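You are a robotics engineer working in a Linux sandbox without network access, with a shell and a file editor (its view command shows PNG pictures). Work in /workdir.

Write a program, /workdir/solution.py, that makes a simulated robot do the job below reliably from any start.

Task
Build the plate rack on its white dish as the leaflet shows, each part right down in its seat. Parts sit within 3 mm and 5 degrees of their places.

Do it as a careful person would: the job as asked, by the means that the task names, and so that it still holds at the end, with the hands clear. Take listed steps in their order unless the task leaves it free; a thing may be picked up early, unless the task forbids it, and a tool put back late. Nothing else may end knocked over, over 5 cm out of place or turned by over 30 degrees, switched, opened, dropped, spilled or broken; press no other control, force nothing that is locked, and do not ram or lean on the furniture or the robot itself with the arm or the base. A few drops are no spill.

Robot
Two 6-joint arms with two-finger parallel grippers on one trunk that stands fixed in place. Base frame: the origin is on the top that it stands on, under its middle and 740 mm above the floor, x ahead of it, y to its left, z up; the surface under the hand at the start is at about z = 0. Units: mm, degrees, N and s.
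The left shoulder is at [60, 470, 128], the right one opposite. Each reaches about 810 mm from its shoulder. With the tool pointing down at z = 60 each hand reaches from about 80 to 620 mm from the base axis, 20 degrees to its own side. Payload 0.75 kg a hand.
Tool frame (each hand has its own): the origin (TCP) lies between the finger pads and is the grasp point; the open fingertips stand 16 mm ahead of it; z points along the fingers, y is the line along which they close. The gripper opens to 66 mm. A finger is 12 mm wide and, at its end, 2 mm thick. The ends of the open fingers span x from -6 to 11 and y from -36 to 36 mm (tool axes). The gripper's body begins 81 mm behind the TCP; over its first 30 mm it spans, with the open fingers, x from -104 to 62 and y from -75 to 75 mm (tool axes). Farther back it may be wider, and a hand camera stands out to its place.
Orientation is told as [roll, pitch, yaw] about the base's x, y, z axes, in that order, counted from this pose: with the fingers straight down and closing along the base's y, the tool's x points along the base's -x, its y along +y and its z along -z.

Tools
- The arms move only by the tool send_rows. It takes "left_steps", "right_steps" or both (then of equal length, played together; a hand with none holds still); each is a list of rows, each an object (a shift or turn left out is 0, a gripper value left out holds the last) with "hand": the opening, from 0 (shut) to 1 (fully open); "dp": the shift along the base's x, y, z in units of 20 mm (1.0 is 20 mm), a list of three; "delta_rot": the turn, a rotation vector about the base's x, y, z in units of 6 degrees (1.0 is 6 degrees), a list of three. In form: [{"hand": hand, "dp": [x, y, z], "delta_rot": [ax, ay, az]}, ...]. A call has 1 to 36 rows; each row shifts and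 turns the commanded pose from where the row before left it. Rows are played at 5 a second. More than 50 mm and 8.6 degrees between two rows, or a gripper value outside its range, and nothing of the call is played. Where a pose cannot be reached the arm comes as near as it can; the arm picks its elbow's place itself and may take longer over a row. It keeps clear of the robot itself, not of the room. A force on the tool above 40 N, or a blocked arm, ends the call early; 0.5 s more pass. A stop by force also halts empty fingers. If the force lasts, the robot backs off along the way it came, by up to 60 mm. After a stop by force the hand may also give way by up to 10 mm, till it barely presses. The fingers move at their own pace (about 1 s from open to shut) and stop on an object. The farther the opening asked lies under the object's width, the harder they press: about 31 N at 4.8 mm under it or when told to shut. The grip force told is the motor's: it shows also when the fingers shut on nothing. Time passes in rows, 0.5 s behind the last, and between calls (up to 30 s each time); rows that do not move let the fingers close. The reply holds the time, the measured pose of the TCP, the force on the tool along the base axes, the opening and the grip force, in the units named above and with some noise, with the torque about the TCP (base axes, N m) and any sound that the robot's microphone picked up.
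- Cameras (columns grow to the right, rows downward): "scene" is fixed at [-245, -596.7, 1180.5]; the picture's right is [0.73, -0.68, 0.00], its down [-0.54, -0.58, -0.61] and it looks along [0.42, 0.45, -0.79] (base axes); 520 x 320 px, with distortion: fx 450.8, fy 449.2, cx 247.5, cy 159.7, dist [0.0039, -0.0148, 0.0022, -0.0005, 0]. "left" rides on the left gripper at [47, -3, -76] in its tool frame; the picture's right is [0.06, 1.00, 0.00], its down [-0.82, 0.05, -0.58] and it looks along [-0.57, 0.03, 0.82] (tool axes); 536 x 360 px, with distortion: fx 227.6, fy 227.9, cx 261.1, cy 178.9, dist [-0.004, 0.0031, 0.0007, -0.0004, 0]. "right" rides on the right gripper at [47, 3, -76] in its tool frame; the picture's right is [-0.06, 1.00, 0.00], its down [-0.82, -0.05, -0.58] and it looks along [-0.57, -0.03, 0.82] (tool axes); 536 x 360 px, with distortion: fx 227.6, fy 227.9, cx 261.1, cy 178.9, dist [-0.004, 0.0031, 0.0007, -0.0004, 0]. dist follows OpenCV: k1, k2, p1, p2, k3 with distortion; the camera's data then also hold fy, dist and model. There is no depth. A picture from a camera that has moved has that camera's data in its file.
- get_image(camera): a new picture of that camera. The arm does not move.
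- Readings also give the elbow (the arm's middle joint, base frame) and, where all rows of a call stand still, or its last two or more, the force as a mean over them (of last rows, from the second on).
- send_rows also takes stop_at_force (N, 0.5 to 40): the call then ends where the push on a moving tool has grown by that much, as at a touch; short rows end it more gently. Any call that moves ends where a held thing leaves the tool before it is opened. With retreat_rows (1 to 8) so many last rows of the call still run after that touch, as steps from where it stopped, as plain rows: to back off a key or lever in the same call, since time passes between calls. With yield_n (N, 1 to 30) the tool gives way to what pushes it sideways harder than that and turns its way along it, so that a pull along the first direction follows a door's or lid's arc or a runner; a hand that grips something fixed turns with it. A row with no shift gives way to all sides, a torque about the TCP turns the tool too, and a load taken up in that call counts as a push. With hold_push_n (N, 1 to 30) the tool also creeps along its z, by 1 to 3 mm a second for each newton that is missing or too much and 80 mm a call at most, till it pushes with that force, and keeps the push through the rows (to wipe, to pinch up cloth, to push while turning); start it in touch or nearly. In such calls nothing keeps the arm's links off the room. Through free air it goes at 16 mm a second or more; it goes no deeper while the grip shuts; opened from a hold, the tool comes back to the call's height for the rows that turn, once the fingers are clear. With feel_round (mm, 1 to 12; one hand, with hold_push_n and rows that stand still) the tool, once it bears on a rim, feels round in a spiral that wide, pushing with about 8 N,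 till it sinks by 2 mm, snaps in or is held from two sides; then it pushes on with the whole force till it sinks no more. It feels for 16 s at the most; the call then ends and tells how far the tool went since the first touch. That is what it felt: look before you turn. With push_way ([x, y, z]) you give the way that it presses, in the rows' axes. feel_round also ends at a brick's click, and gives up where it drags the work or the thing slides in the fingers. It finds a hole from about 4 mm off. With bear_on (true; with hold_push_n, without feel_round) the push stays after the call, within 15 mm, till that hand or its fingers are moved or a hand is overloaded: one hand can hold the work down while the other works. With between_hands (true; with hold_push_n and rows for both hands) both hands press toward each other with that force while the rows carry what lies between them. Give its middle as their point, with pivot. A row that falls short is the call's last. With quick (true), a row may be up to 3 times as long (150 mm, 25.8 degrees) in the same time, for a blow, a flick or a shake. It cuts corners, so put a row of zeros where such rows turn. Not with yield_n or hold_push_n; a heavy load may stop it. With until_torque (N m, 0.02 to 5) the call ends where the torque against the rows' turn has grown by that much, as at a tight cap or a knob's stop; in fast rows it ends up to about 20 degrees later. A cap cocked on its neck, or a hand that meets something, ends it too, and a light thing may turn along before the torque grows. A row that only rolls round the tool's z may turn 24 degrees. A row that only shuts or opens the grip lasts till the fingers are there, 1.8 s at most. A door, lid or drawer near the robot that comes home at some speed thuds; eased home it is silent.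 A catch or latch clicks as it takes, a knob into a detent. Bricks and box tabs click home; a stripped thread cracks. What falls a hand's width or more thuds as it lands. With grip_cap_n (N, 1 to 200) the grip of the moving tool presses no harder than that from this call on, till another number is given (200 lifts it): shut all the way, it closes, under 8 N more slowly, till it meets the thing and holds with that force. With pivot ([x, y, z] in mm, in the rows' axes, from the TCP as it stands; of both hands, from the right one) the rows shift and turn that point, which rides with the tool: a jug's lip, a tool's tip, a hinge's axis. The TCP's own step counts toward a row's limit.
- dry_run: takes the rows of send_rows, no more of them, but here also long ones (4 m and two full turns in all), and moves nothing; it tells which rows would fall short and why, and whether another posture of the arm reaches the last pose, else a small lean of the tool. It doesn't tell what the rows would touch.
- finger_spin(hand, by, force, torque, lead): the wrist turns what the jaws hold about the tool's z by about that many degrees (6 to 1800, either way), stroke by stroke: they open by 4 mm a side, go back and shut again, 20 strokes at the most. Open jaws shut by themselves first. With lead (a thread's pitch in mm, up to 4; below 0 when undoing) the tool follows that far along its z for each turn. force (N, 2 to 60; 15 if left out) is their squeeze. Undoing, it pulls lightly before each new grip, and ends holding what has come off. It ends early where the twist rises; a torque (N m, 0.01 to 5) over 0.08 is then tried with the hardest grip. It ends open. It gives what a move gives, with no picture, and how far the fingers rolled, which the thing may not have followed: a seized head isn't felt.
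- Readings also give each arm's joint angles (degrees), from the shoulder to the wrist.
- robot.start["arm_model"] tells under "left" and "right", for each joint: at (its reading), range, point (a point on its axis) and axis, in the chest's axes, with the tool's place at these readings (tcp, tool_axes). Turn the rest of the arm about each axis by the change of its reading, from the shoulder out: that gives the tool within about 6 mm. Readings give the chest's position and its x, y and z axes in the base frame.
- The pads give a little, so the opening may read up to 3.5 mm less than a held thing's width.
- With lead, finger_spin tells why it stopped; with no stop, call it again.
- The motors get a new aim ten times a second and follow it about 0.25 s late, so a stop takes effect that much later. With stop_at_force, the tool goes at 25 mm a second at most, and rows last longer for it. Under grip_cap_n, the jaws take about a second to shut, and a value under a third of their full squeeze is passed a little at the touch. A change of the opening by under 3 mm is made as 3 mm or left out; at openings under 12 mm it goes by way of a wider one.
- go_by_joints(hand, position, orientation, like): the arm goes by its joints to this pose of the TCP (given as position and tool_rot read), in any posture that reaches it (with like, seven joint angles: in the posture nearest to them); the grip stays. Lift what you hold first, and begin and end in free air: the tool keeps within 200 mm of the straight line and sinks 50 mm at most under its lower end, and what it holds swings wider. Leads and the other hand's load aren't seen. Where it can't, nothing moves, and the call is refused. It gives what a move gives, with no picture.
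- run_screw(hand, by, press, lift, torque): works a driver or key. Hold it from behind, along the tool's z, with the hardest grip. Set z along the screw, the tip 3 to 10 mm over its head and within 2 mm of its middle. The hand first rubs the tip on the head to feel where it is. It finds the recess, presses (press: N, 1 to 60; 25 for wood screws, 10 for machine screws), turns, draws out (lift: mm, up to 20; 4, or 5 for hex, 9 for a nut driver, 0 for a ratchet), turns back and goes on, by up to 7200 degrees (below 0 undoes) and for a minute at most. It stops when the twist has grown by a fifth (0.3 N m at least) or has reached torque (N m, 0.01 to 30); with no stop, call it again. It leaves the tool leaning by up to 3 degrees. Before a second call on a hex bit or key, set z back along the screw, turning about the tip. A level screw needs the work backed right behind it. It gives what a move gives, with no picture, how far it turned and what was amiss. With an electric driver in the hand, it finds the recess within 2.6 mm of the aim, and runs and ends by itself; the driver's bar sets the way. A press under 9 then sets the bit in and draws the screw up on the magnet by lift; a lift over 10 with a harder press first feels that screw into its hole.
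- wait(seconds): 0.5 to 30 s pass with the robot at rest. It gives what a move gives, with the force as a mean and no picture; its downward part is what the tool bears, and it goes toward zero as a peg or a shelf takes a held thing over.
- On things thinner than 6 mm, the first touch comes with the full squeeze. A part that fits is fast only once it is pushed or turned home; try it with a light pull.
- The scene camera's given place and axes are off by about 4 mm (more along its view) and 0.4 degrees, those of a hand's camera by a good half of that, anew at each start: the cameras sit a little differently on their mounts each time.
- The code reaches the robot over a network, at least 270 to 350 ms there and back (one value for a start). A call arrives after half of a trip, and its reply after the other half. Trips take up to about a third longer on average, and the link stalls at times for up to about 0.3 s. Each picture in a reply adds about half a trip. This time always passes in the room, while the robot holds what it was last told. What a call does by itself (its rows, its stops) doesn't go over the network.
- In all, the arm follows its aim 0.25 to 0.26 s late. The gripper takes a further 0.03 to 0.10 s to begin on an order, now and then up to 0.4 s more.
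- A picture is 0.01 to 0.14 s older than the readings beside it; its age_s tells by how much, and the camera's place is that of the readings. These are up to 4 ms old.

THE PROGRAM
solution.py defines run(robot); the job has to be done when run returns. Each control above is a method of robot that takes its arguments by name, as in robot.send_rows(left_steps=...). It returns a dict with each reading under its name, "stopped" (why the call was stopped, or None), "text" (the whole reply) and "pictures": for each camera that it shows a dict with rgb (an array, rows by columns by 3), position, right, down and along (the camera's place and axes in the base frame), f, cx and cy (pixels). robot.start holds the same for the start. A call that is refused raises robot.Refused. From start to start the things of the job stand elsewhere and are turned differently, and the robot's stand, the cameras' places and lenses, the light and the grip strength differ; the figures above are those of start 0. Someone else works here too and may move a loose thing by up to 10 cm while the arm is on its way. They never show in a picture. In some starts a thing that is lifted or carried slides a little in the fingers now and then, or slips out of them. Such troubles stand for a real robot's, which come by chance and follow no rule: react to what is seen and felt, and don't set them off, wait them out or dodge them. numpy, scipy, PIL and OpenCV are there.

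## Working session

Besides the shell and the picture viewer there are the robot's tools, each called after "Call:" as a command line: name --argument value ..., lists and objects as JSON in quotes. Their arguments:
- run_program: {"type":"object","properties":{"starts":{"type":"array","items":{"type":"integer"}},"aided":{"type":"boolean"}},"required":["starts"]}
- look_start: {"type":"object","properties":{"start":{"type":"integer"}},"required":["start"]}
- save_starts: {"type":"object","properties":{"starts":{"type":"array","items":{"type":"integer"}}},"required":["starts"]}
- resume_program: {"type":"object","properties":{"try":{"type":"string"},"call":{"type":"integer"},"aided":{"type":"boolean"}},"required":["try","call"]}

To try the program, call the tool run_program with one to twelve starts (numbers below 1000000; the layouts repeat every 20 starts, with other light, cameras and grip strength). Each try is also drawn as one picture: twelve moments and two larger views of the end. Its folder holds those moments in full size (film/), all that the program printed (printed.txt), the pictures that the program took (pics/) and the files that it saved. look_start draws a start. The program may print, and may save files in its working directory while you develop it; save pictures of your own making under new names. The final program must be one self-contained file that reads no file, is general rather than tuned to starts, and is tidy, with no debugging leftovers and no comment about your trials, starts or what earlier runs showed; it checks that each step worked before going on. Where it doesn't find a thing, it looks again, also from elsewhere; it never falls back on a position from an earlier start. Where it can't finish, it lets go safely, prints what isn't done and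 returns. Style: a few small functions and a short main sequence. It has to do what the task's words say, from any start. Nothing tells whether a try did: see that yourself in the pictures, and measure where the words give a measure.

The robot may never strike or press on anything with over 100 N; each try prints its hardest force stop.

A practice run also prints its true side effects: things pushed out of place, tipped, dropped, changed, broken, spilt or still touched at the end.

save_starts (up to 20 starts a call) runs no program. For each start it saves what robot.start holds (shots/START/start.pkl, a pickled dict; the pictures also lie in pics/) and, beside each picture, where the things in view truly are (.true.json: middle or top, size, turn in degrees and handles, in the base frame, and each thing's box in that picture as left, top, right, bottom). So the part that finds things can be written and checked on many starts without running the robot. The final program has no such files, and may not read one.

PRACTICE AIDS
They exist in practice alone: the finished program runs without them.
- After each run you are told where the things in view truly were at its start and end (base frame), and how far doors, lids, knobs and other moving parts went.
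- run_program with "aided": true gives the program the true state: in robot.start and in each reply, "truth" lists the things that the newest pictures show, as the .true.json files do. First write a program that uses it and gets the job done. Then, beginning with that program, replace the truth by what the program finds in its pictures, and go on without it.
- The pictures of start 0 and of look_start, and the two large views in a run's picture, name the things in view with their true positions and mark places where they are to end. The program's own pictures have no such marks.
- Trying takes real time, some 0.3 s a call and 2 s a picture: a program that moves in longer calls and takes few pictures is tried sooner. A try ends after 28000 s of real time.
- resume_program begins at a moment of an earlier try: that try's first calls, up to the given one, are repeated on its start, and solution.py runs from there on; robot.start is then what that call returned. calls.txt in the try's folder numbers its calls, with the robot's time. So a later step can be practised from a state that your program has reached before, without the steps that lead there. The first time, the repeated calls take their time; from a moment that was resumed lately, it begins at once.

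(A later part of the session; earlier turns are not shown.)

```bash
cd /workdir; cat src/e_scene.py src/f_moves.py
```

```text
# ---------------------------------------------------------------- the furniture, in the board's frame

def on_board(x, y):
    """Whether points are over the board, whose frame is that of the dish as it first stands on it."""
    return (abs(x - 40) <= 160) & (abs(y) <= 430)


def on_dish(x, y):
    """How far points are within the dish's outline."""
    return np.minimum(115 - abs(x), 185 - abs(y))


def box_points(step, *spans):
    return np.mgrid[[slice(low, high + 1, step) for low, high in spans]].reshape(3, -1).T


def ground_under(points):
    """The height of dish, board or table at these points."""
    x, y, _ = points.T
    return np.select([on_dish(x, y) > 10, on_dish(x, y) > 0, on_board(x, y)], [DISH_FLOOR, 14, 0], -BOARD_TOP)


GROUND = box_points(10, (-250, 380), (-600, 600), (0, 0))
GROUND[:, 2] = ground_under(GROUND) - 8
BOARD_EDGES = box_edges([(-120, 200, -430, 430, -BOARD_TOP, 0)], WOOD)
RIM_EDGES = box_edges(SHAPES["dish"].boxes[-4:], WHITE)
LEAFLET = np.array([(229 + 0.6 * z, y, z) for _, y, z in box_points(10, (0, 0), (-210, 220), (-16, 320))])
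FURNITURE = np.vstack([GROUND, LEAFLET])


# ---------------------------------------------------------------- what is known of the scene

GOOD_MATCH = 0.2
LEAST_EVIDENCE = {"hoop": 15, "peg": 12, "divider": 12, "divider stand": 25}
FIXTURES = ["dish", *STANDS]
OUT_OF_THE_WAY = at(z=-1000)


class Thing:
    """A part or a fixture; its pose T is in the base frame, or in the tool frame of the arm that holds it."""

    def __init__(self, kind, slot):
        self.kind, self.shape, self.slot = kind, SHAPES[kind], slot
        self.T, self.holder, self.seat, self.lost = OUT_OF_THE_WAY @ at(300), None, None, True
        self.hits, self.samples, self.matched = 0, 0, False

    def world(self):
        return self.holder.tool() @ self.T if self.holder else self.T

    def twists(self, size):
        """How the thing moves with each number of the filter's state."""
        matrix = self.holder.twists(self.holder.q, size) if self.holder else np.zeros((6, size))
        matrix[:, self.slot] += adjoint(self.world())
        return matrix

    def doubt(self, amount):
        """The covariance of a slip between the fingers, a lean in the seat or a shift on the table, of about 1 mm."""
        if self.holder:
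            slide, roll = (0.15 * amount, max(amount, 0.7)) if self.kind == "hoop" else (amount, 0.2 * amount)
            return spread((amount, 0.1 * amount, slide), (roll, 1.5 * amount, 0.2 * amount), inv(self.T) @ PADS)
        if self.kind in SLENDER and self.T[2, 2] > 0.9:
            return spread(amount / 4, amount * np.array([0.8, 0.4, 0.2]))
        middle = pose(self.shape.size * (0, 0, 0.5), self.T[:3, :3].T)
        return spread(amount * np.array([1, 1, 0.3]), amount * np.array([0.3, 0.3, 1]), middle)

    def overlaps(self, shape, T):
        return (box_distance(apply(inv(self.world()) @ T, shape.edges[:, :3]), self.shape.boxes) < 2).mean() > 0.3

    def correct(self, change):
        if not self.lost:
            self.T = self.T @ pose_of(change)

    def unseat(self):
        if self.seat:
            self.seat.part, self.seat = None, None

    def lose(self):
        self.unseat()
        self.lost = True


class Scene:
    """The Kalman filter over both arms' errors and all things' poses."""

    def __init__(self, robot, kinds):
        self.arms = [Arm(robot, side, slice(36 * k, 36 * k + 36)) for k, side in enumerate(("left", "right"))]
        self.things = [Thing(kind, slice(72 + 6 * k, 78 + 6 * k)) for k, kind in enumerate(kinds)]
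        self.dish, self.size = self.things[0], 72 + 6 * len(kinds)
        self.cov = np.diag(np.r_[np.tile(ARM_DOUBT.ravel(), 2), np.ones(6 * len(kinds))] ** 2)
        self.rack, self.stands, self.board = rack_seats(self.dish), [], OUT_OF_THE_WAY
        for stand in self.things:
            kind, depth, places = STANDS.get(stand.kind, (None, 0, []))
            for part, place in zip([part for part in self.things if part.kind == kind], places):
                part.seat = Seat.on(stand, kind, depth, place)
                part.seat.part = part
                self.stands.append(part.seat)

    def known(self, *but):
        return [thing for thing in self.things if not thing.lost and thing not in but]

    def borne_by(self, fixture):
        """The parts that sit in a fixture, or in those parts, from the lowest up."""
        return [seat.part for seat in self.stands + self.rack if seat.part and seat.fixture() is fixture]

    def lose_if_gone(self, fixture):
        """Raises Trouble if the last picture should have shown much of a fixture and its parts, but did not."""
        group = [fixture] + self.borne_by(fixture)
        if sum(thing.samples * (-2 if thing.matched else 1) for thing in group) > 100:
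            for thing in group:
                thing.lost = True
            raise Trouble(f"the {fixture.kind} is not seen where it was")

    def seats(self, kind):
        return [seat for seat in self.stands + self.rack if seat.kind == kind and None not in seat.bearers()]

    def put(self, thing, T, doubt, moves_with=None, holder=None):
        """Gives a thing a new pose, whose error is that of another thing plus a doubt."""
        link = adjoint(inv(T)) @ moves_with.twists(self.size) if moves_with else np.zeros((6, self.size))
        rows = link @ self.cov
        self.cov[thing.slot], self.cov[:, thing.slot] = rows, rows.T
        self.cov[thing.slot, thing.slot] = rows @ link.T + doubt
        thing.T, thing.holder, thing.lost, thing.hits = T, holder, False, 0

    def put_in(self, part, seat):
        """Takes a part to be in this seat, with all the play that it has there."""
        height, lean = (0.2, (2, 1, 0.4)) if part.kind in SLENDER else (0.8, 0.3)
        self.put(part, seat.place(), spread((0.7, 0.6, height), lean), seat.bearers()[0])
        seat.part, part.seat = part, seat

    def loosen(self, thing, amount):
        self.cov[thing.slot, thing.slot] += thing.doubt(amount)
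        thing.hits = 0

    def jolt(self, fixture, amount):
        """Allows for a fixture to have been pushed aside by about this much, along with its parts."""
        link = np.zeros((self.size, 6))
        for thing in [fixture] + self.borne_by(fixture):
            link[thing.slot] = adjoint(inv(thing.T) @ fixture.T)
        self.cov += link @ spread((amount, amount, 0), (0, 0, amount / 4)) @ link.T

    def drift(self, arm, keep, scale=1.0):
        """Lets the part of an arm's error that its model doesn't explain fade to this share, and adds a new one."""
        numbers = np.arange(self.size)[arm.slot].reshape(6, 6)[DRIFT]
        arm.error[DRIFT] *= keep
        self.cov[numbers] *= keep
        self.cov[:, numbers] *= keep
        self.cov[numbers, numbers] += (1 - keep ** 2) * (scale * ARM_DOUBT[DRIFT]) ** 2

    def seen_moving(self, view, things):
        """How things seem to move in a view, each in its own frame, with each number of the state."""
        camera = view.arm.twists(view.q, self.size, camera=True)
        return np.vstack([adjoint(inv(thing.world())) @ (thing.twists(self.size) - camera) for thing in things])

    def fuse(self, H, prior, twist, information):
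        """Spreads a fitted twist, which had this prior covariance, over the whole state."""
        gain = self.cov @ H.T
        change = gain @ np.linalg.solve(prior, twist)
        self.cov -= gain @ np.linalg.solve(np.eye(len(prior)) + information @ prior, information) @ gain.T
        self.cov = (self.cov + self.cov.T) / 2
        for member in self.arms + self.things:
            member.correct(change[member.slot])

    def placed(self, view, things):
        into_camera = inv(view.camera())
        return [(thing.shape, into_camera @ thing.world()) for thing in things]

    def samples_in(self, view, thing):
        return len(visible_edges(view, *self.placed(view, [thing])[0], self.placed(view, self.known(thing)))[0])

    def update(self, view, group, least=GOOD_MATCH):
        """Corrects the state by those of these things that match the picture; False if none does."""
        if not group:
            return False
        H = self.seen_moving(view, group)
        prior = H @ self.cov @ H.T + np.kron(np.eye(len(group)), spread(0.12, 0.06))
        twist, information, grades, _ = match(view, self.placed(view, group), prior,
                                              self.placed(view, self.known(*group)))
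        if grades.min() < least:
            return self.update(view, [thing for thing, value in zip(group, grades) if value >= least], least)
        self.fuse(H, prior, twist, information)
        for thing in group:
            thing.hits, thing.matched = thing.hits + 1, True
        return True

    def observe(self, view, things):
        """Takes in a picture: first the things that are well known, all together, then each of the others."""
        arm, told = view.arm, view.arm.chain(view.q)[0]
        way = np.linalg.norm(step_between(arm.last_seen_from, told) * (1, 1, 1, 200, 200, 200))
        arm.last_seen_from = told
        self.drift(arm, np.exp(-(way + 1) / 100))
        for thing in things:
            thing.matched, thing.samples = False, self.samples_in(view, thing)
        things = sorted([thing for thing in things if thing.samples >= 12], key=lambda thing: -thing.samples)
        steady = [thing for thing in things if thing.hits >= 2 and not thing.holder]
        if not self.update(view, steady) and sum(thing.samples for thing in steady) > 100:
            self.drift(arm, 0, 4)
            self.update(view, steady, 1.3 * GOOD_MATCH)
        for thing in things:
            if thing not in steady:
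                self.update(view, [thing])

    def tried(self, view, thing, T, doubt, shape=None):
        """Fits a thing to a picture from a guess, and changes nothing; gives the evidence for it and its pose."""
        twist, _, grades, counts = match(view, [(shape or thing.shape, inv(view.camera()) @ T)], doubt,
                                         self.placed(view, self.known(thing)))
        return (grades[0] - GOOD_MATCH) * counts[0], T @ pose_of(twist)

    def follow_slip(self, view, part):
        """Tries out ways for a held part to have slid, turned or rolled, and enters one that fits clearly better."""
        pads, now = part.holder.tool() @ PADS, part.world()
        down = unit(pads[2, :3] * (-1, 0, -1))
        gain, slips = 1.35, [at(*depth * down, pitch=turn) for depth, turn in product((0, 9, 18), (-12, 0, 12))]
        if part.kind == "hoop":
            gain, slips = 1.1, slips[:3] + [at(roll=turn) for turn in (-12, -8, -4, 4, 8, 12)]
        fits = [self.tried(view, part, pads @ slip @ inv(pads) @ now, part.doubt(2.5)) for slip in slips]
        merit, T = max([(0, now)] + [fit for fit in fits if (fit[1] @ inv(now) @ pads - pads)[2, 3] < 2], key=first)
        play = spread((0.7, 0.3, 0.7), (0.6, 1, 0.6), inv(part.T) @ PADS)
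        if merit > gain * (max(self.tried(view, part, now, play)[0], 0) + 1.8):
            self.put(part, inv(part.holder.tool()) @ T, part.doubt(1.5), holder=part.holder)

    def guesses(self, view, thing, shape, attitudes):
        """Where a picture seems to show a thing, apart from the known ones: score, pose and view."""
        hulls = [apply(T, np.array(list(product(*box)))) for other, T in self.placed(view, self.known(thing))
                 for box in other.boxes]
        free = view.free_of([hull for hull in hulls if hull[:, 2].min() > 20], 2)
        return [(*guess, view) for attitude in attitudes for guess in likely_poses(view, shape, attitude, free)]

    def leaning_guesses(self, views, thing):
        """Where the pictures together seem to show a thing of rods, in any attitude, near its last place."""
        rods = thing.shape.edges[thing.shape.edges[:, 13] > 0]
        rods = rods[np.unique(rods[:, :3], axis=0, return_index=True)[1][::2]]
        placed = [(other.shape.edges, other.world()) for other in self.known(thing)]
        placed += [(BOARD_EDGES, self.board), (RIM_EDGES, self.dish.T)]
        sights = []
        for view in views:
            leaflet = apply(inv(view.taken_from) @ self.board, LEAFLET)
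            free = view.free_of([leaflet[leaflet[:, 2] > 20]] if leaflet[:, 2].max() > 20 else [], 2)
            sights.append((view, free * rod_evidence(view, int(rods[:, 12].max()), rods[0, 13], unexplained(view, placed))))
        spots = np.mgrid[-180:180:3, -180:180:3, 3:170:3].reshape(3, -1).T + thing.T[:3, 3] * (1, 1, 0)
        found = rod_poses(sights, rods, spots, lambda p: BOARD_TOP * on_board(*apply(inv(self.board), p).T[:2]).T)
        return [(score, T, max(sights, key=lambda sight: rod_support([sight], T[None], rods))[0]) for score, T in found]

    def detect(self, thing, views, attitudes, places=()):
        """Searches pictures for a thing at these places and wherever it may rest, and enters it if it is found."""
        shape = thing.shape
        for part in self.borne_by(thing):
            shape = shape.plus(part.shape, inv(thing.T) @ part.seat.place())
        guesses = [guess for view in views for guess in self.guesses(view, thing, shape, attitudes)]
        guesses = sorted(guesses, key=first, reverse=True)[:10] + list(product([0], places, views))
        if thing.kind in ("hoop", "peg") and views:
            guesses += self.leaning_guesses(views, thing)
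        rivals = self.known(thing, *[bearer for seat in self.seats(thing.kind) for bearer in seat.bearers()])
        best = (LEAST_EVIDENCE.get(thing.kind, 40), None, None)
        for _, T, view in guesses:
            merit, T = self.tried(view, thing, T, spread(4, (4, 4, 3), pose((0, 0, 0), T[:3, :3].T)), shape)
            if merit > 0 and not any(other.overlaps(shape, T) for other in rivals):
                merit += sum(self.tried(other, thing, T, spread(4, 1.5), shape)[0] for other in views if other is not view)
                LOG('  guess', thing.kind, round(_, 2), round(merit), T)
                best = max(best, (merit, T, view), key=first)
        if best[2]:
            self.adopt(thing, *best[1:], views)
        return best[2] is not None

    def adopt(self, thing, T, view, views):
        """Enters a thing that seems to be at T in one view, and refines its pose by all the views."""
        if thing.kind == "peg" and not abs(T[2, 2]) > 0.95:
            T = T @ at(yaw=np.degrees(np.arctan2(-T[2, 0], T[2, 1])))
        if thing.kind not in FIXTURES:
            self.put(thing, T, spread(30, 10))
        elif thing.lost:
            level = at(*T[:2, 3], BOARD_TOP, yaw=np.degrees(np.arctan2(T[1, 0], T[0, 0])))
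            self.put(thing, level, spread((30, 30, 0.2), (0.03, 0.03, 8)))
        H, noise = self.seen_moving(view, [thing]), spread(3, 1.5)
        prior = H @ self.cov @ H.T
        self.fuse(H, prior, prior @ np.linalg.solve(prior + noise, twist_of(inv(thing.T) @ T)), np.linalg.inv(noise))
        for other in sorted(views, key=lambda other: (other is not view, -self.samples_in(other, thing))):
            self.observe(other, [thing])
        for part in self.borne_by(thing):
            self.put_in(part, part.seat)


# ---------------------------------------------------------------- moving about and looking

PARKED = (240, 455, 280, 0, 10, 0)
LOOKOUTS = [(300, 100, 220, 0, 20, 0), (280, 320, 240, 0, 18, 0), (470, 320, 220, 0, 20, 0),
            (470, 160, 175, 0, 0, -90), (470, 400, 220, 0, 10, -90), (290, 420, 230, 0, 15, -90)]
RACK_LOOKOUTS = [(300, 100, 220, 0, 20, 0), (270, 10, 220, 0, 15, 0)]


def obstacles(scene, *but):
    """Points on the furniture and on all things, also on those that were not where they had last been seen."""
    things = [thing for thing in scene.things if not thing.holder and thing not in (scene.dish, *but)]
    return np.vstack([apply(scene.board, FURNITURE)] + [apply(thing.T, thing.shape.edges[::2, :3]) for thing in things])


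def joint_path(arm, *stops):
    """Readings from each stop to the next, one a row, at an easy pace."""
    path = []
    for a, b in zip(stops, stops[1:]):
        step = step_between(arm.chain(a)[0], arm.chain(b)[0])
        rows = max(np.linalg.norm(step[:3]) / 24, np.degrees(np.linalg.norm(step[3:])) / 5,
                   np.degrees(np.abs(b - a).max()) / 5)
        path += [a + part * (b - a) for part in eased(int(rows) + 3)] if rows > 0.05 else [b]
    return path


def lifted(arm, q, height, aside=0):
    """The readings for the tool above where it is at q: at this height, or as near as the arm can go."""
    T = at(y=aside) @ arm.tool(q)
    solutions = (arm.solve(raised(T, lift), 0, q) for lift in [*np.arange(height - T[2, 3], 0, -15), 0])
    return next((higher for higher in solutions if higher is not None), q)


def room_along(arm, points, stops):
    """The least room that the hand has among these points between the stops; none if it comes too near a wall."""
    path = joint_path(arm, *stops)
    if min(map(arm.wall_room, path)) < min(0, arm.wall_room(arm.q)) - 3:
        return 0
    return min(clearance(points, arm.tool(q), arm.opening, arm.held) for q in path)


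def travel(scene, arm, goal, lowest=0):
    """Goes up, across and down to the goal, only as high and as far round as is needed to stay clear."""
    end, points, best = arm.solve(goal, margin=0), obstacles(scene), (0, [])
    if end is None:
        raise Trouble(f"the {arm.side} arm cannot reach that place")
    points = points[distances(points, arm.tool(), arm.opening, arm.held) > 4]
    heights = np.arange(max(lowest, min(arm.tool()[2, 3], goal[2, 3], 300)), 400, 20)
    for aside, height in product((0, -70), heights):
        stops = [lifted(arm, arm.q, height), lifted(arm, end, height)]
        if aside or arm.tool(sum(stops) / 2)[2, 3] < height - 30:
            stops.insert(1, lifted(arm, sum(stops) / 2, height, aside))
        room = room_along(arm, points, stops)
        if room > best[0] + 1:
            best = (room, stops)
        if room > 20:
            break
    LOG('  travel room', round(best[0]), 'height', round(height), len(best[1]), aside)
    if best[0] < 4:
        raise Trouble(f"there is no free way for the {arm.side} arm")
    arm.follow(joint_path(arm, arm.q, *best[1], end))


def on_side(arm, x, y, z, roll, pitch, yaw):
    """A tool pose that is given for the left arm, mirrored for the right one."""
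    return pointing_down(x, arm.sign * y, z, arm.sign * roll, pitch, arm.sign * yaw)


def park(scene, arm):
    goal = on_side(arm, *PARKED)
    if np.linalg.norm(arm.tool()[:3, 3] - goal[:3, 3]) > 60:
        travel(scene, arm, goal, 200)


def make_way(scene, arm):
    """Gets the other arm out of this one's way."""
    for other in scene.arms:
        if other is not arm:
            park(scene, other)


def lookouts(arms, places):
    return [(arm, on_side(arm, *place)) for arm in arms for place in places]


def glance(scene, arm):
    view = arm.picture()
    scene.observe(view, scene.known())
    view.taken_from = view.camera()
    return view


def views_from(scene, spots):
    """Takes in a picture from each of these (arm, tool pose) that is free and within reach."""
    views = []
    for arm, goal in spots:
        if arm.solve(goal, margin=0) is not None and clearance(obstacles(scene), goal, FULL_OPENING) > 20:
            try:
                make_way(scene, arm)
                travel(scene, arm, goal, 190)
                views.append(glance(scene, arm))
            except Trouble as trouble:
                print(f"A view is left out: {trouble}.")
    return views


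def attitudes_of(kind):
    """The ways in which a thing may rest on the board or the table, the usual one first."""
    return [raised(resting(kind, *lie), z) for lie in LIES.get(kind, []) for z in (BOARD_TOP, 0)] or [at(z=BOARD_TOP)]


def spots_round(arms, T):
    """Yields spots that look at a place from all round, each with the nearest arm that reaches it."""
    for yaw in (-130, -65, 0, 65, 130):
        goal = at(*T[:2, 3], 200, yaw=yaw) @ pointing_down(-70)
        able = [arm for arm in arms if arm.solve(goal) is not None]
        yield from [(arm, goal) for arm in sorted(able, key=lambda arm: -arm.sign * T[1, 3])[:1]]


def find(scene, thing, arms):
    """Searches for a thing round its last place, then from the lookouts, the nearest first."""
    spots = sorted(lookouts(arms, LOOKOUTS), key=lambda spot: np.linalg.norm((spot[1] - thing.T)[:2, 3]))
    spots = (list(spots_round(arms, thing.T)) + spots) * 3
    spots = [(arm, at(*RANDOM.uniform(-20, 20, 2)) @ goal) for arm, goal in spots]
    places = [T for T in [thing.T] + [seat.place() for seat in scene.seats(thing.kind) if not seat.part] if T[2, 3] > -20]
    near = [glance(scene, arm) for arm in arms]
    for done in range(0, len(spots), 5):
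        if scene.detect(thing, near + views_from(scene, spots[done:done + 5]), attitudes_of(thing.kind), places):
            return
    raise Impasse(f"the {thing.kind} is not found")


def survey(scene):
    """Finds the dish with each arm, then the stands with their parts, then the loose parts."""
    views = views_from(scene, lookouts(scene.arms, LOOKOUTS))
    for arm in scene.arms:
        if not scene.detect(scene.dish, [view for view in views if view.arm is arm], attitudes_of("dish")):
            find(scene, scene.dish, [arm])
    scene.board = scene.dish.T
    for thing in scene.things:
        usual, *others = attitudes_of(thing.kind)
        if thing.lost and not (scene.detect(thing, views, [usual]) or scene.detect(thing, views, others)):
            find(scene, thing, scene.arms)
    for view in views:
        scene.observe(view, [seat.part for seat in scene.stands])


def look(scene, arm, part, shift):
    """Takes in a picture, which has to show a part that may have shifted by about this much, or else its seat."""
    if part.holder and arm.opening < EMPTY:
        raise Trouble(f"the {part.kind} has left the fingers")
    view = arm.picture()
    if part.holder:
        scene.follow_slip(view, part)
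    scene.loosen(part, shift)
    scene.observe(view, scene.known())
    if not any(thing.matched for thing in [part] + (part.seat.bearers() if part.seat else [])):
        scene.loosen(part, 5)
        if not scene.update(view, [part], 1.2 * GOOD_MATCH):
            if part.seat:
                scene.lose_if_gone(part.seat.fixture())
            if not part.holder:
                part.lose()
            raise Trouble(f"the {part.kind} is not seen where it should be")
```

```bash
cd /workdir; cat src/g_skills.py src/z_debug.py
```

```text
# ---------------------------------------------------------------- choosing a move

Move = namedtuple("Move", "arm part take_turn grip seat set_turn")
NO_WAY = (np.inf, None)


def withdrawal(shape, in_hand):
    """How far the tool has to go back for its fingertips to be clear of a part that is at this pose in it."""
    points = apply(in_hand, shape.edges[:, :3])
    return 28 - points[abs(points[:, 0]) < 20, 2].min(initial=10)


def roomiest(points, tool, width):
    """The most room that the fingers can have round this width and among these points, and the opening for it."""
    return max((min((opening - width) / 2, *(clearance(points, tool @ at(z=-back), opening) for back in (0, 20, 45))),
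                opening) for opening in np.minimum(width + np.array([16, 12, 8]), FULL_OPENING))


@lru_cache(None)
def easiest_turn(scene, arm, part, rank, seat):
    """The cost and the turn for a grip on a part that is in a seat, or else where it is now."""
    T, lift = (seat.place(), seat.overlook()) if seat else (part.T, LIFT)
    grip, best = GRIPS[part.kind][rank], NO_WAY
    back = at(z=-withdrawal(part.shape, inv(grip.tool)) - 20)
    for turn in turns_of(part.kind):
        tool = T @ turn @ grip.tool
        fingers = apply(inv(scene.board) @ tool, np.vstack(finger_hulls(grip.width + 8)))
        digging = max(0, max(ground_under(fingers) - fingers[:, 2]) - 3)
        if tool[2, 2] < -0.42 and digging < 3 and arm.reaches(tool, raised(tool, lift), tool @ back):
            q, room = arm.solve(tool), roomiest(obstacles(scene, part), tool, grip.width)[0]
            strain = 0.5 * abs(q[5]) + abs(q[3]) + 4 * max(0, 1 - q[2]) + 20 * max(0, 0.5 - q[4])
            best = min(best, (0.7 * (8 - room) + strain + 3 * digging, turn) if room > 1.5 else NO_WAY, key=first)
    return best


def easiest_move(scene, parts, source, seat):
    """The cost and the move that brings one of these parts into a seat, from a source or else from where it is."""
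    best = NO_WAY
    for (rank, grip), arm, part in product(enumerate(GRIPS[seat.kind]), scene.arms, parts):
        cost, turns, start = 0.5 * min(rank, 14) + seat.setbacks * RANDOM.random(), {}, source or part.seat
        if grip.for_fallen and start and start.depth:
            continue
        for place in (seat, source) if source else (source, seat):
            if cost < best[0]:
                more, turns[place] = easiest_turn(scene, arm, part, rank, place)
                cost += more
        if cost < best[0]:
            best = cost, Move(arm, part, turns[source], grip, seat, turns[seat])
    return best


def rests(scene, part, lie):
    """Free level places where a part can be put like this for a new grip; the taller, the more room it gets."""
    shape, points = part.shape, apply(inv(scene.board), obstacles(scene, part))
    points = np.vstack([points[points[:, 2] > 0], scene.dish.shape.edges[:, :3]])
    for x, y, yaw in RANDOM.uniform((-100, -400, 0), (180, 400, 360), (5000, 3)):
        T = at(x, y, yaw=yaw) @ resting(part.kind, *lie)
        edges = apply(T, shape.edges[:, :3])
        ground, gap = ground_under(edges), 15 + edges[:, 2].max() / 7
        if ground.min() == ground.max() >= 0 and box_distance(apply(inv(T), points), shape.boxes).min() > gap:
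            yield Seat.on(scene.dish, part.kind, 0, inv(scene.dish.T) @ scene.board @ raised(T, ground[0]))


def easiest_way(scene, parts, source, seat, halfways, stops):
    """Like easiest_move, with so many stops at halfway places; gives the whole cost and the first move."""
    best = NO_WAY if stops else easiest_move(scene, parts, source, seat)
    for halfway in halfways if stops else []:
        cost, move = easiest_move(scene, parts, source, halfway)
        if cost < best[0]:
            cost += easiest_way(scene, [move.part], halfway, seat, halfways, stops - 1)[0]
            best = min(best, (cost, move), key=first)
    return best


def ways(scene, parts, seat):
    """Tries ever longer ways into a seat: straight, by another seat, and by rests on the board."""
    halfways = [other for other in scene.seats(seat.kind) if not other.part and other is not seat]
    yield from (easiest_way(scene, parts, None, seat, halfways, stops) for stops in (0, 1))
    for lie in [(90, 0)] if seat.kind in SLENDER else [(0, 0), (0, 90), (0, 90), (90, 0)]:
        halfways += islice(rests(scene, parts[0], lie), 40)
    yield from (easiest_way(scene, parts[:1], None, seat, halfways, stops) for stops in (1, 2))


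def next_move(scene, seat):
    """The first move of the shortest way to fill this seat, with a part that has gone astray before any other."""
    done = scene.rack[:scene.rack.index(seat)]
    parts = [part for part in scene.known() if part.kind == seat.kind and part.seat not in done]
    loose = [part for part in parts if not (part.seat and part.seat.depth)]
    astray = [part for part in loose if part.kind in SLENDER or on_dish(*(inv(scene.dish.T) @ part.T)[:2, 3]) > 0]
    easiest_turn.cache_clear()
    for group in filter(None, (astray, parts)):
        for _, move in ways(scene, group, seat):
            if move:
                return move
    for part in loose:
        part.lose()
    raise Trouble(f"no arm can bring a {seat.kind} to its seat")


# ---------------------------------------------------------------- taking and setting parts

LIFT = 48
NUDGES = [(0, 0), (0, 0), (0, 1.4), (0, -1.4), (1.8, 0.8), (-1.8, -0.8), (1.5, -2.0), (-1.5, 2.0)]
SWAYS = dict(bar=4, rail=4, cup=4, peg=1)
SWAY = (1.6, 2.0, 0.8) * np.sin(2 * np.pi * np.arange(1, 37)[:, None] / (18, 12, 14.4))  # x, y, yaw in degrees
RAIL_LEAD = 1.6  # a held rail ends up this much farther from the arm's shoulder than it is aimed


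def backed_off(scene, arm, part, tool):
    """The tool drawn back from a part so far that it can open fully, or else as far as the arm can go."""
    back, points = withdrawal(part.shape, inv(tool) @ part.T) + 20, obstacles(scene, part)
    poses = [tool @ at(z=-back - more) for more in range(0, 70, 10)]
    poses = [T for T in poses if arm.solve(T, margin=0) is not None] or [tool @ at(z=15 - back)]
    return max(poses, key=lambda T: min(8, clearance(points, T, FULL_OPENING)))


def approach(scene, move):
    """Brings the open fingers round a part, by sight."""
    arm, part, hold = move.arm, move.part, move.take_turn @ move.grip.tool
    make_way(scene, arm)
    arm.set_opening(FULL_OPENING)
    travel(scene, arm, backed_off(scene, arm, part, part.T @ hold))
    look(scene, arm, part, 0.7 if part.seat else 2)
    arm.move = move
    arm.set_opening(roomiest(obstacles(scene, part), part.T @ hold, move.grip.width)[1])
    for back in (withdrawal(part.shape, inv(hold)), 0):
        arm.settle(part.T @ hold @ at(z=-back), within=1.3)
        look(scene, arm, part, 0.3)
    arm.settle(part.T @ hold, within=1.3)


def grasp(scene, move):
    """Shuts the fingers on a part, whose own frame is then turned to suit the grip, and notes where it was."""
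    arm, part, grip = move.arm, move.part, move.grip
    arm.close()
    if arm.opening < EMPTY or abs(arm.opening - grip.width + 1.5) > 3:
        raise Trouble(f"the fingers shut to {arm.opening} mm on the {part.kind}")
    misses = [(seat.depth, *seat.miss(part)) for seat in scene.seats(part.kind)]
    sunk = max([0] + [depth - above for depth, beside, above in misses if beside < 8])
    arm.origin = Seat.on(scene.dish, part.kind, sunk, inv(scene.dish.T) @ part.T @ move.take_turn)
    off = twist_of(inv(arm.tool()) @ part.T @ move.take_turn @ grip.tool) * (1, 0, 1, part.kind == "hoop", 1, 0)
    LOG('  grasp off', off[:3], np.degrees(off[3:]), 'op', arm.opening)
    part.unseat()
    scene.put(part, pose_of(off) @ inv(grip.tool), spread(0.5, 0.5, grip.tool), holder=arm)
    arm.held, arm.load = part, WEIGHTS[part.kind]


def way_out(scene, arm):
    """Where to draw a part that leans among others, so that it catches on them the least, also as it then rises."""
    points, tool = obstacles(scene), arm.tool()

    def catching(shift):
        path = [*np.linspace(0, shift, 12), *(shift + np.arange(6, 120, 6)[:, None] * AXES[2])]
        rooms = [clearance(points, pose(step) @ tool, arm.opening, arm.held) for step in path]
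        return np.maximum(5 - np.array(rooms), 0).sum() + np.linalg.norm(shift) / 10

    shifts = [shift for shift in RANDOM.uniform((-90, -90, 3), (90, 90, 50), (150, 3))
              if arm.reaches(pose(shift) @ tool, raised(pose(shift) @ tool, LIFT))]
    return pose(min([np.zeros(3)] + shifts, key=catching)) @ tool


def lift(scene, arm):
    """Lifts the held part free and checks that it is still held well."""
    part = arm.held
    if part.kind in SLENDER and not arm.origin.depth:
        arm.slide(way_out(scene, arm), speed=4)
    arm.slide(raised(arm.tool(), max(LIFT, arm.origin.depth + 20)), speed=6)
    look(scene, arm, part, 1.3)
    slip = twist_of(inv(PADS) @ part.T @ arm.move.grip.tool @ PADS)
    if np.linalg.norm(slip[:3]) > 10 or np.linalg.norm(slip[3:]) > np.radians(12):
        raise Trouble(f"the {part.kind} has slipped in the fingers")


def over(seat, turn, part, height, nudge=(0, 0)):
    """The tool pose that holds a part this high over its seat."""
    return at(*nudge, height) @ seat.place() @ turn @ inv(part.T)


def line_up(scene, arm, seat, turn, nudge):
    """Brings the feet of the held part down to just over their places, by sight."""
    part = arm.held
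    for height in (14, 8):
        arm.slide(over(seat, turn, part, seat.depth + height, nudge))
        look(scene, arm, part, 0.2)
    arm.sink_to(over(seat, turn, part, seat.depth + 4, nudge), apply(part.T, FEET[part.kind]))


def lower(arm, goal):
    """Lowers the tool till it is at the goal, sinks no more or bears on something."""
    for _ in range(4):
        before = arm.tool()[2, 3]
        arm.slide(goal, speed=2.5)
        LOG('  lower', (arm.tool()[:3, 3] - goal[:3, 3]), arm.push)
        if arm.tool()[2, 3] - goal[2, 3] < 1.2 or before - arm.tool()[2, 3] < 0.8 or arm.push > 5:
            return


def height_over(arm, seat, turn):
    return (arm.tool() - over(seat, turn, arm.held, 0))[2, 3]


def thread_in(arm, seat, turn, nudge):
    """Lowers the held part in short steps, and no farther once it bears on something."""
    for height in np.arange(min(seat.depth, height_over(arm, seat, turn)) - 2, max(2, seat.depth - 20), -3.5):
        arm.slide(over(seat, turn, arm.held, height, nudge), speed=2.5)
        LOG('entered', round(seat.depth - height, 1), np.round(seat.miss(arm.held), 1), arm.push)
        if arm.push > 4:
            return
    lower(arm, over(seat, turn, arm.held, 0.7 if seat.kind in SLENDER else -1.5, nudge))


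def sway_in(arm, seat, turn, nudge):
    """Takes the load off a part that is caught, then sways it gently as it sinks, so that it finds its way in."""
    pitch = np.degrees(twist_of(inv(seat.place() @ turn) @ arm.held.world())[4])
    turn, caught = turn @ at(pitch=pitch), arm.tool()
    ledge = height_over(arm, seat, turn)
    for _ in range(4):
        if arm.tool()[2, 3] < caught[2, 3] + 0.7:
            arm.slide(raised(caught, 2.5))
    heights = np.linspace(height_over(arm, seat, turn), ledge - 3.5, len(SWAY))
    arm.trace(over(seat, at(yaw=yaw) @ turn, arm.held, height, nudge + (x, y))
              for height, (x, y, yaw) in zip(heights, SWAY * RANDOM.choice((-1, 1), 3)))
    LOG('swayed', np.round(seat.miss(arm.held), 1), arm.push)
    if arm.push < 4:
        thread_in(arm, seat, turn, nudge)


def is_in(scene, arm, seat):
    """Looks whether the held part has gone down into its seat, whose fixture it may have pushed a little."""
    scene.jolt(seat.fixture(), 0.4 if seat.kind in SLENDER else 1.2)
    look(scene, arm, arm.held, 1)
    LOG('after lower', np.round(seat.miss(arm.held), 1))
    return seat.miss(arm.held)[1] < max(5, seat.depth / 4)


def insert(scene, arm, seat, turn):
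    """Brings the held part over a seat, lines it up by sight and lowers it in."""
    part, slender = arm.held, arm.held.kind in SLENDER
    travel(scene, arm, over(seat, turn, part, seat.overlook()))
    look(scene, arm, part, 1)
    if seat in scene.rack:
        scene.lose_if_gone(scene.dish)
    if clearance(obstacles(scene), over(seat, turn, part, 0), arm.opening) < 0.5:
        raise Trouble(f"the {part.kind} is held so that the hand has no room at its seat")
    for nudge in np.add(NUDGES if slender else NUDGES[1:4], (0, RAIL_LEAD * arm.sign * (part.kind == "rail"))):
        line_up(scene, arm, seat, turn, nudge)
        thread_in(arm, seat, turn, nudge)
        for _ in range(SWAYS.get(part.kind, 0) if seat.depth else 0):
            if is_in(scene, arm, seat):
                return
            sway_in(arm, seat, turn, nudge)
        if is_in(scene, arm, seat):
            return
        arm.slide(raised(arm.tool(), max(5, seat.depth + 22 - seat.miss(part)[1])))
        scene.drift(arm, 0, 2.5)
        look(scene, arm, part, 1.5)
    raise Trouble(f"the {part.kind} does not go into its seat")


def cage(arm, seated):
    """Lets a hoop come to rest between barely open fingers, clear of the one that would tip it as they open."""
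    arm.set_opening(9.0)
    for _ in range(5):
        aside = (inv(arm.tool()) @ seated @ PADS)[1, 3] + 0.6
        LOG('  cage', round(aside, 1), arm.opening)
        if abs(aside) < 0.8:
            break
        arm.slide(arm.tool() @ at(y=aside))
    arm.send([{}] * 3)


def let_go(scene, arm):
    """Opens the fingers as far as there is room, and backs away."""
    part, width = arm.move.part, arm.move.grip.width
    if arm.held:
        scene.put(part, part.world(), spread(1, 1), part)
    arm.held, arm.load, arm.move = None, 0.0, None
    arm.set_opening(roomiest(obstacles(scene, part), arm.tool(), width)[1])
    arm.slide(backed_off(scene, arm, part, arm.tool()))
    arm.set_opening(FULL_OPENING)


def carry_out(scene, move):
    """Takes a part, sets it upright in its seat, lets go and looks whether it sits well."""
    arm, part, seat = move.arm, move.part, move.seat
    approach(scene, move)
    beside, above = seat.miss(part)
    grasp(scene, move)
    if beside > 6 or above > 3:
        lift(scene, arm)
        insert(scene, arm, seat, move.set_turn)
    seated = over(seat, seat.turn_for(part), part, 0)
    if part.kind == "hoop":
        cage(arm, seated)
    elif part.kind in SLENDER:
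        arm.settle(raised(seated, arm.tool()[2, 3] - seated[2, 3]), within=2.5)
    let_go(scene, arm)
    scene.put_in(part, seat)
    look(scene, arm, part, 0)
    if seat in scene.rack:
        seat.check()


def free_hand(scene, arm):
    """After a setback: puts back what is still held, or else lowers it till it touches, and lets go."""
    part = arm.move.part
    if arm.held:
        arm.close()
        try:
            if arm.opening >= EMPTY:
                insert(scene, arm, arm.origin, at())
        except Trouble:
            if arm.opening >= EMPTY:
                arm.touch_down(280, 4, 12)
    fell = arm.held and arm.opening < EMPTY
    try:
        let_go(scene, arm)
    finally:
        part.lose()
        part.T = OUT_OF_THE_WAY @ part.T if fell else part.T


# ---------------------------------------------------------------- the job

THINGS = (["dish", "hoop stand", "peg stand", "cup"] + ["rail", "bar"] * 2 + ["divider stand", "divider"]
          + ["hoop"] * 6 + ["peg"] * 4)


def note_setback(scene, seat, trouble):
    print(f"Setback: {trouble}.")
    seat.setbacks += 1
    if seat.setbacks > 8 or sum(other.setbacks for other in scene.rack) > 16:
        raise Impasse(f"a {seat.kind} could not be set")


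def recover(scene, seat):
    """Frees the hands, and looks for all things whose place is no longer known."""
    while any(arm.move for arm in scene.arms):
        try:
            free_hand(scene, next(arm for arm in scene.arms if arm.move))
        except Trouble as trouble:
            note_setback(scene, seat, trouble)
    for thing in scene.things:
        if thing.lost:
            find(scene, thing, scene.arms)


def inspect(scene):
    """Looks the rack over from both sides, and frees each seat whose part bears nothing and no longer sits well."""
    filled = [seat for seat in scene.rack if seat.part]
    seats = [seat for seat in filled if not any(seat.part in other.bearers() for other in filled)]
    for seat in seats:
        scene.put_in(seat.part, seat)
    views_from(scene, lookouts(scene.arms, RACK_LOOKOUTS))
    for seat in seats:
        try:
            seat.check()
        except Trouble as trouble:
            note_setback(scene, seat, trouble)


def build(scene):
    """Fills the seats in the leaflet's order; inspects after each slender kind and after a setback with a block."""
    while not all(seat.part for seat in scene.rack):
        seat = next(seat for seat in scene.rack if not seat.part)
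        try:
            carry_out(scene, next_move(scene, seat))
            if seat.kind in SLENDER and all(other.part for other in scene.rack if other.kind == seat.kind):
                inspect(scene)
        except Trouble as trouble:
            note_setback(scene, seat, trouble)
            recover(scene, seat)
            if seat.kind not in SLENDER:
                inspect(scene)


def finish(scene):
    """Frees the hands, moves them clear and tells what isn't done."""
    for arm in sorted(scene.arms, key=lambda arm: not arm.move):
        try:
            if arm.move:
                free_hand(scene, arm)
            park(scene, arm)
        except Trouble as trouble:
            print(f"The {arm.side} arm is not parked: {trouble}.")
    undone = [seat.kind for seat in scene.rack if not seat.part or seat.part.lost or max(seat.miss(seat.part)) > 3]
    print("Not in its seat: " + ", ".join(undone) + "." if undone else "The rack is built.")


def LOG(*a):
    pass


def run(robot):
    scene = Scene(robot, THINGS)
    try:
        survey(scene)
        build(scene)
    except (Trouble, Impasse, robot.Refused) as trouble:
        print(f"Giving up: {trouble}.")
    finally:
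        finish(scene)
import pickle, traceback, time, os, sys, json
np.set_printoptions(suppress=True, linewidth=220, precision=1)
import warnings; warnings.filterwarnings('ignore', 'Gimbal')
class Rec:
    def __init__(s, robot): s.r = robot; s.start = robot.start; s.Refused = robot.Refused; s.n = 0; s.log = []; s.truth = robot.start.get('truth'); s.clock = 0
    def __getattr__(s, name):
        f = getattr(s.r, name)
        def g(**kw):
            out = f(**kw); s.n += 1
            o = {k: v for k, v in out.items() if k not in ('pictures', 'text')}
            o['pictures'] = {c: {k: v for k, v in p.items() if k != 'rgb'} for c, p in out.get('pictures', {}).items()}
            if out.get('stopped') or 'sound' in out.get('text', '') or 'heard' in out.get('text', ''): LOG('!!', out.get('stopped'), [l for l in out['text'].splitlines() if 'sound' in l or 'heard' in l])
            s.log.append((name, kw, o)); s.clock = out.get('clock', s.clock)
            if name == 'get_image': s.truth = out.get('truth')
            return out
        return g
    def __reduce__(s): return (dict, ())
import types
_m = types.ModuleType('prog'); sys.modules['prog'] = _m
for _c in (Scene, Thing, Arm, Shape, Seat, View, Grip, Move): _c.__module__ = 'prog'; setattr(_m, _c.__name__, _c)
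REC = None; LF = None; DS = []
def LOG(*a):
    print('%4d %5.0f' % (REC.n, REC.clock), *[show(x) if getattr(x, 'shape', 0) == (4, 4) else x for x in a], file=LF, flush=True)
def show(T): return np.r_[T[:3, 3], Rotation.from_matrix(T[:3, :3]).as_euler('xyz', degrees=True)].round(1)
def overlay(scene, view, s=2):
    m = cv2.resize(np.clip(view.image ** .8 * 230, 0, 255).astype(np.uint8), None, fx=s, fy=s, interpolation=cv2.INTER_CUBIC)
    C = inv(view.camera()); placed = {t: (t.shape, C @ t.world()) for t in scene.known()}; out = {}
    for t in placed:
        e = visible_edges(view, *placed[t], [p for k, p in placed.items() if k is not t])
        if len(e[0]) < 1: continue
        off, su = edges_across(view, *e[:5], 3); q = (su * np.exp(-.5 * (off / .8) ** 2)).max(1); out[t] = (len(q), q.mean())
        for (u, w), c in zip(e[0], q): cv2.circle(m, (int((u + .5) * s), int((w + .5) * s)), 1, (0, 255, 0) if c > .2 else (255, 0, 255), -1)
    return m, out
NAMES = dict(bar='cross bar', rail='long rail', hoop='plate hoop', peg='glass peg', cup='cutlery cup', divider='cup divider')
def true_of(scene, t):
    tr = REC.truth
    if not tr or t.kind not in NAMES: return ''
    tr = tr['things'] if isinstance(tr, dict) else tr
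    D = at(305.5, 0, 16) @ inv(scene.dish.T); c = apply(D @ t.world(), t.shape.size * (0, 0, .5))
    c0 = [x for x in tr if x['name'] == NAMES[t.kind]]
    if not c0: return ''
    x = min(c0, key=lambda x: np.linalg.norm(c - x['centre']))
    return 'true %s yaw %s tilt %s err %s' % (np.array(x['centre']), x['yaw'], x['tilt'], (c - x['centre']).round(1))
LAST = []
_picture = Arm.picture
def _pic(arm): LAST[:] = [_picture(arm)]; return LAST[0]
Arm.picture = _pic
def report(scene, part=None, shift=0):
    v = LAST.pop(); arm = v.arm
    m, out = overlay(scene, v); cv2.putText(m, str(REC.n), (8, 30), 0, 1, (255, 255, 0), 2)
    cv2.imwrite('ov_%04d.jpg' % REC.n, m[:, :, ::-1], [1, 88])
    LOG('look', arm.side[0], show(arm.tool()), 'op', arm.opening, ' '.join('%s%s:%d/%.2f' % (t.kind[:3], '' if t.matched else '?', *x) for t, x in out.items() if x[0] > 40 or t is part))
    if part: LOG('    ', part.kind, 'held' if part.holder else '', show(part.T), 'dish:', show(inv(scene.dish.T) @ part.world()), true_of(scene, part))
    DS.append(dict(n=REC.n, shift=shift, lens={k: x for k, x in v.lens.items() if k != 'rgb'}, side=arm.side, opening=arm.opening, tool=arm.tool(), mount=arm.mount(), white=arm.white,
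                   things=[(t.kind, t.world(), t.holder is arm, t is part, t.matched) for t in scene.known()], truth=REC.truth))
_look = look
def look(scene, arm, part, shift):
    LAST.clear()
    try: return _look(scene, arm, part, shift)
    finally:
        if LAST: report(scene, part, shift)
_views_from = views_from
def views_from(scene, spots):
    out = []
    for spot in spots:
        LAST.clear(); out += _views_from(scene, [spot])
        if LAST and not scene.dish.lost: report(scene)
    return out
def logged(name):
    f = globals()[name]
    def g(*a, **k):
        LOG('>', name)
        try: return f(*a, **k)
        except Trouble as e: LOG('TROUBLE in', name, e); raise
    globals()[name] = g
for _n in ('approach', 'grasp', 'lift', 'insert', 'let_go', 'free_hand', 'find', 'inspect', 'next_move'): logged(_n)
_carry_out = carry_out
def carry_out(scene, move):
    LOG('=== move', move.seat.kind, scene.rack.index(move.seat) if move.seat in scene.rack else show(move.seat.place()), move.arm.side, 'grip', [g is move.grip for g in GRIPS[move.seat.kind]].index(True))
    try: return _carry_out(scene, move)
    except Trouble as e: LOG('SETBACK', e); raise
_next_move = next_move
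def next_move(scene, seat):
    pickle.dump(scene, open('snap_%04d.pkl' % REC.n, 'wb'))
    return _next_move(scene, seat)
_run = run
RESUME = None
def run(robot):
    global REC, LF
    REC = Rec(robot); LF = open('log.txt', 'w'); t0 = time.process_time()
    try:
        if RESUME:
            scene = pickle.load(open(RESUME, 'rb')); REC.n = int(RESUME[-8:-4])
            for a in scene.arms: a.robot = REC
            if not hasattr(scene, 'board'): scene.board = scene.dish.T
            for t in scene.things: t.shape = SHAPES[t.kind]
            for a in scene.arms: a.push = 0; a.sign = np.sign(a.hinges[0, 1])
            try: globals().get('experiment', build)(scene)
            except (Trouble, Impasse) as e: print('Giving up', e)
            finish(scene)
        else: _run(REC)
    except Exception as e:
        LOG(traceback.format_exc()); print('EXC', REC.n, repr(e))
    finally:
        pickle.dump(REC.log, open('rec.pkl', 'wb')); pickle.dump(DS, open('ds.pkl', 'wb')); print('calls', REC.n, 'clock', REC.clock, 'cpu', round(time.process_time() - t0))
```

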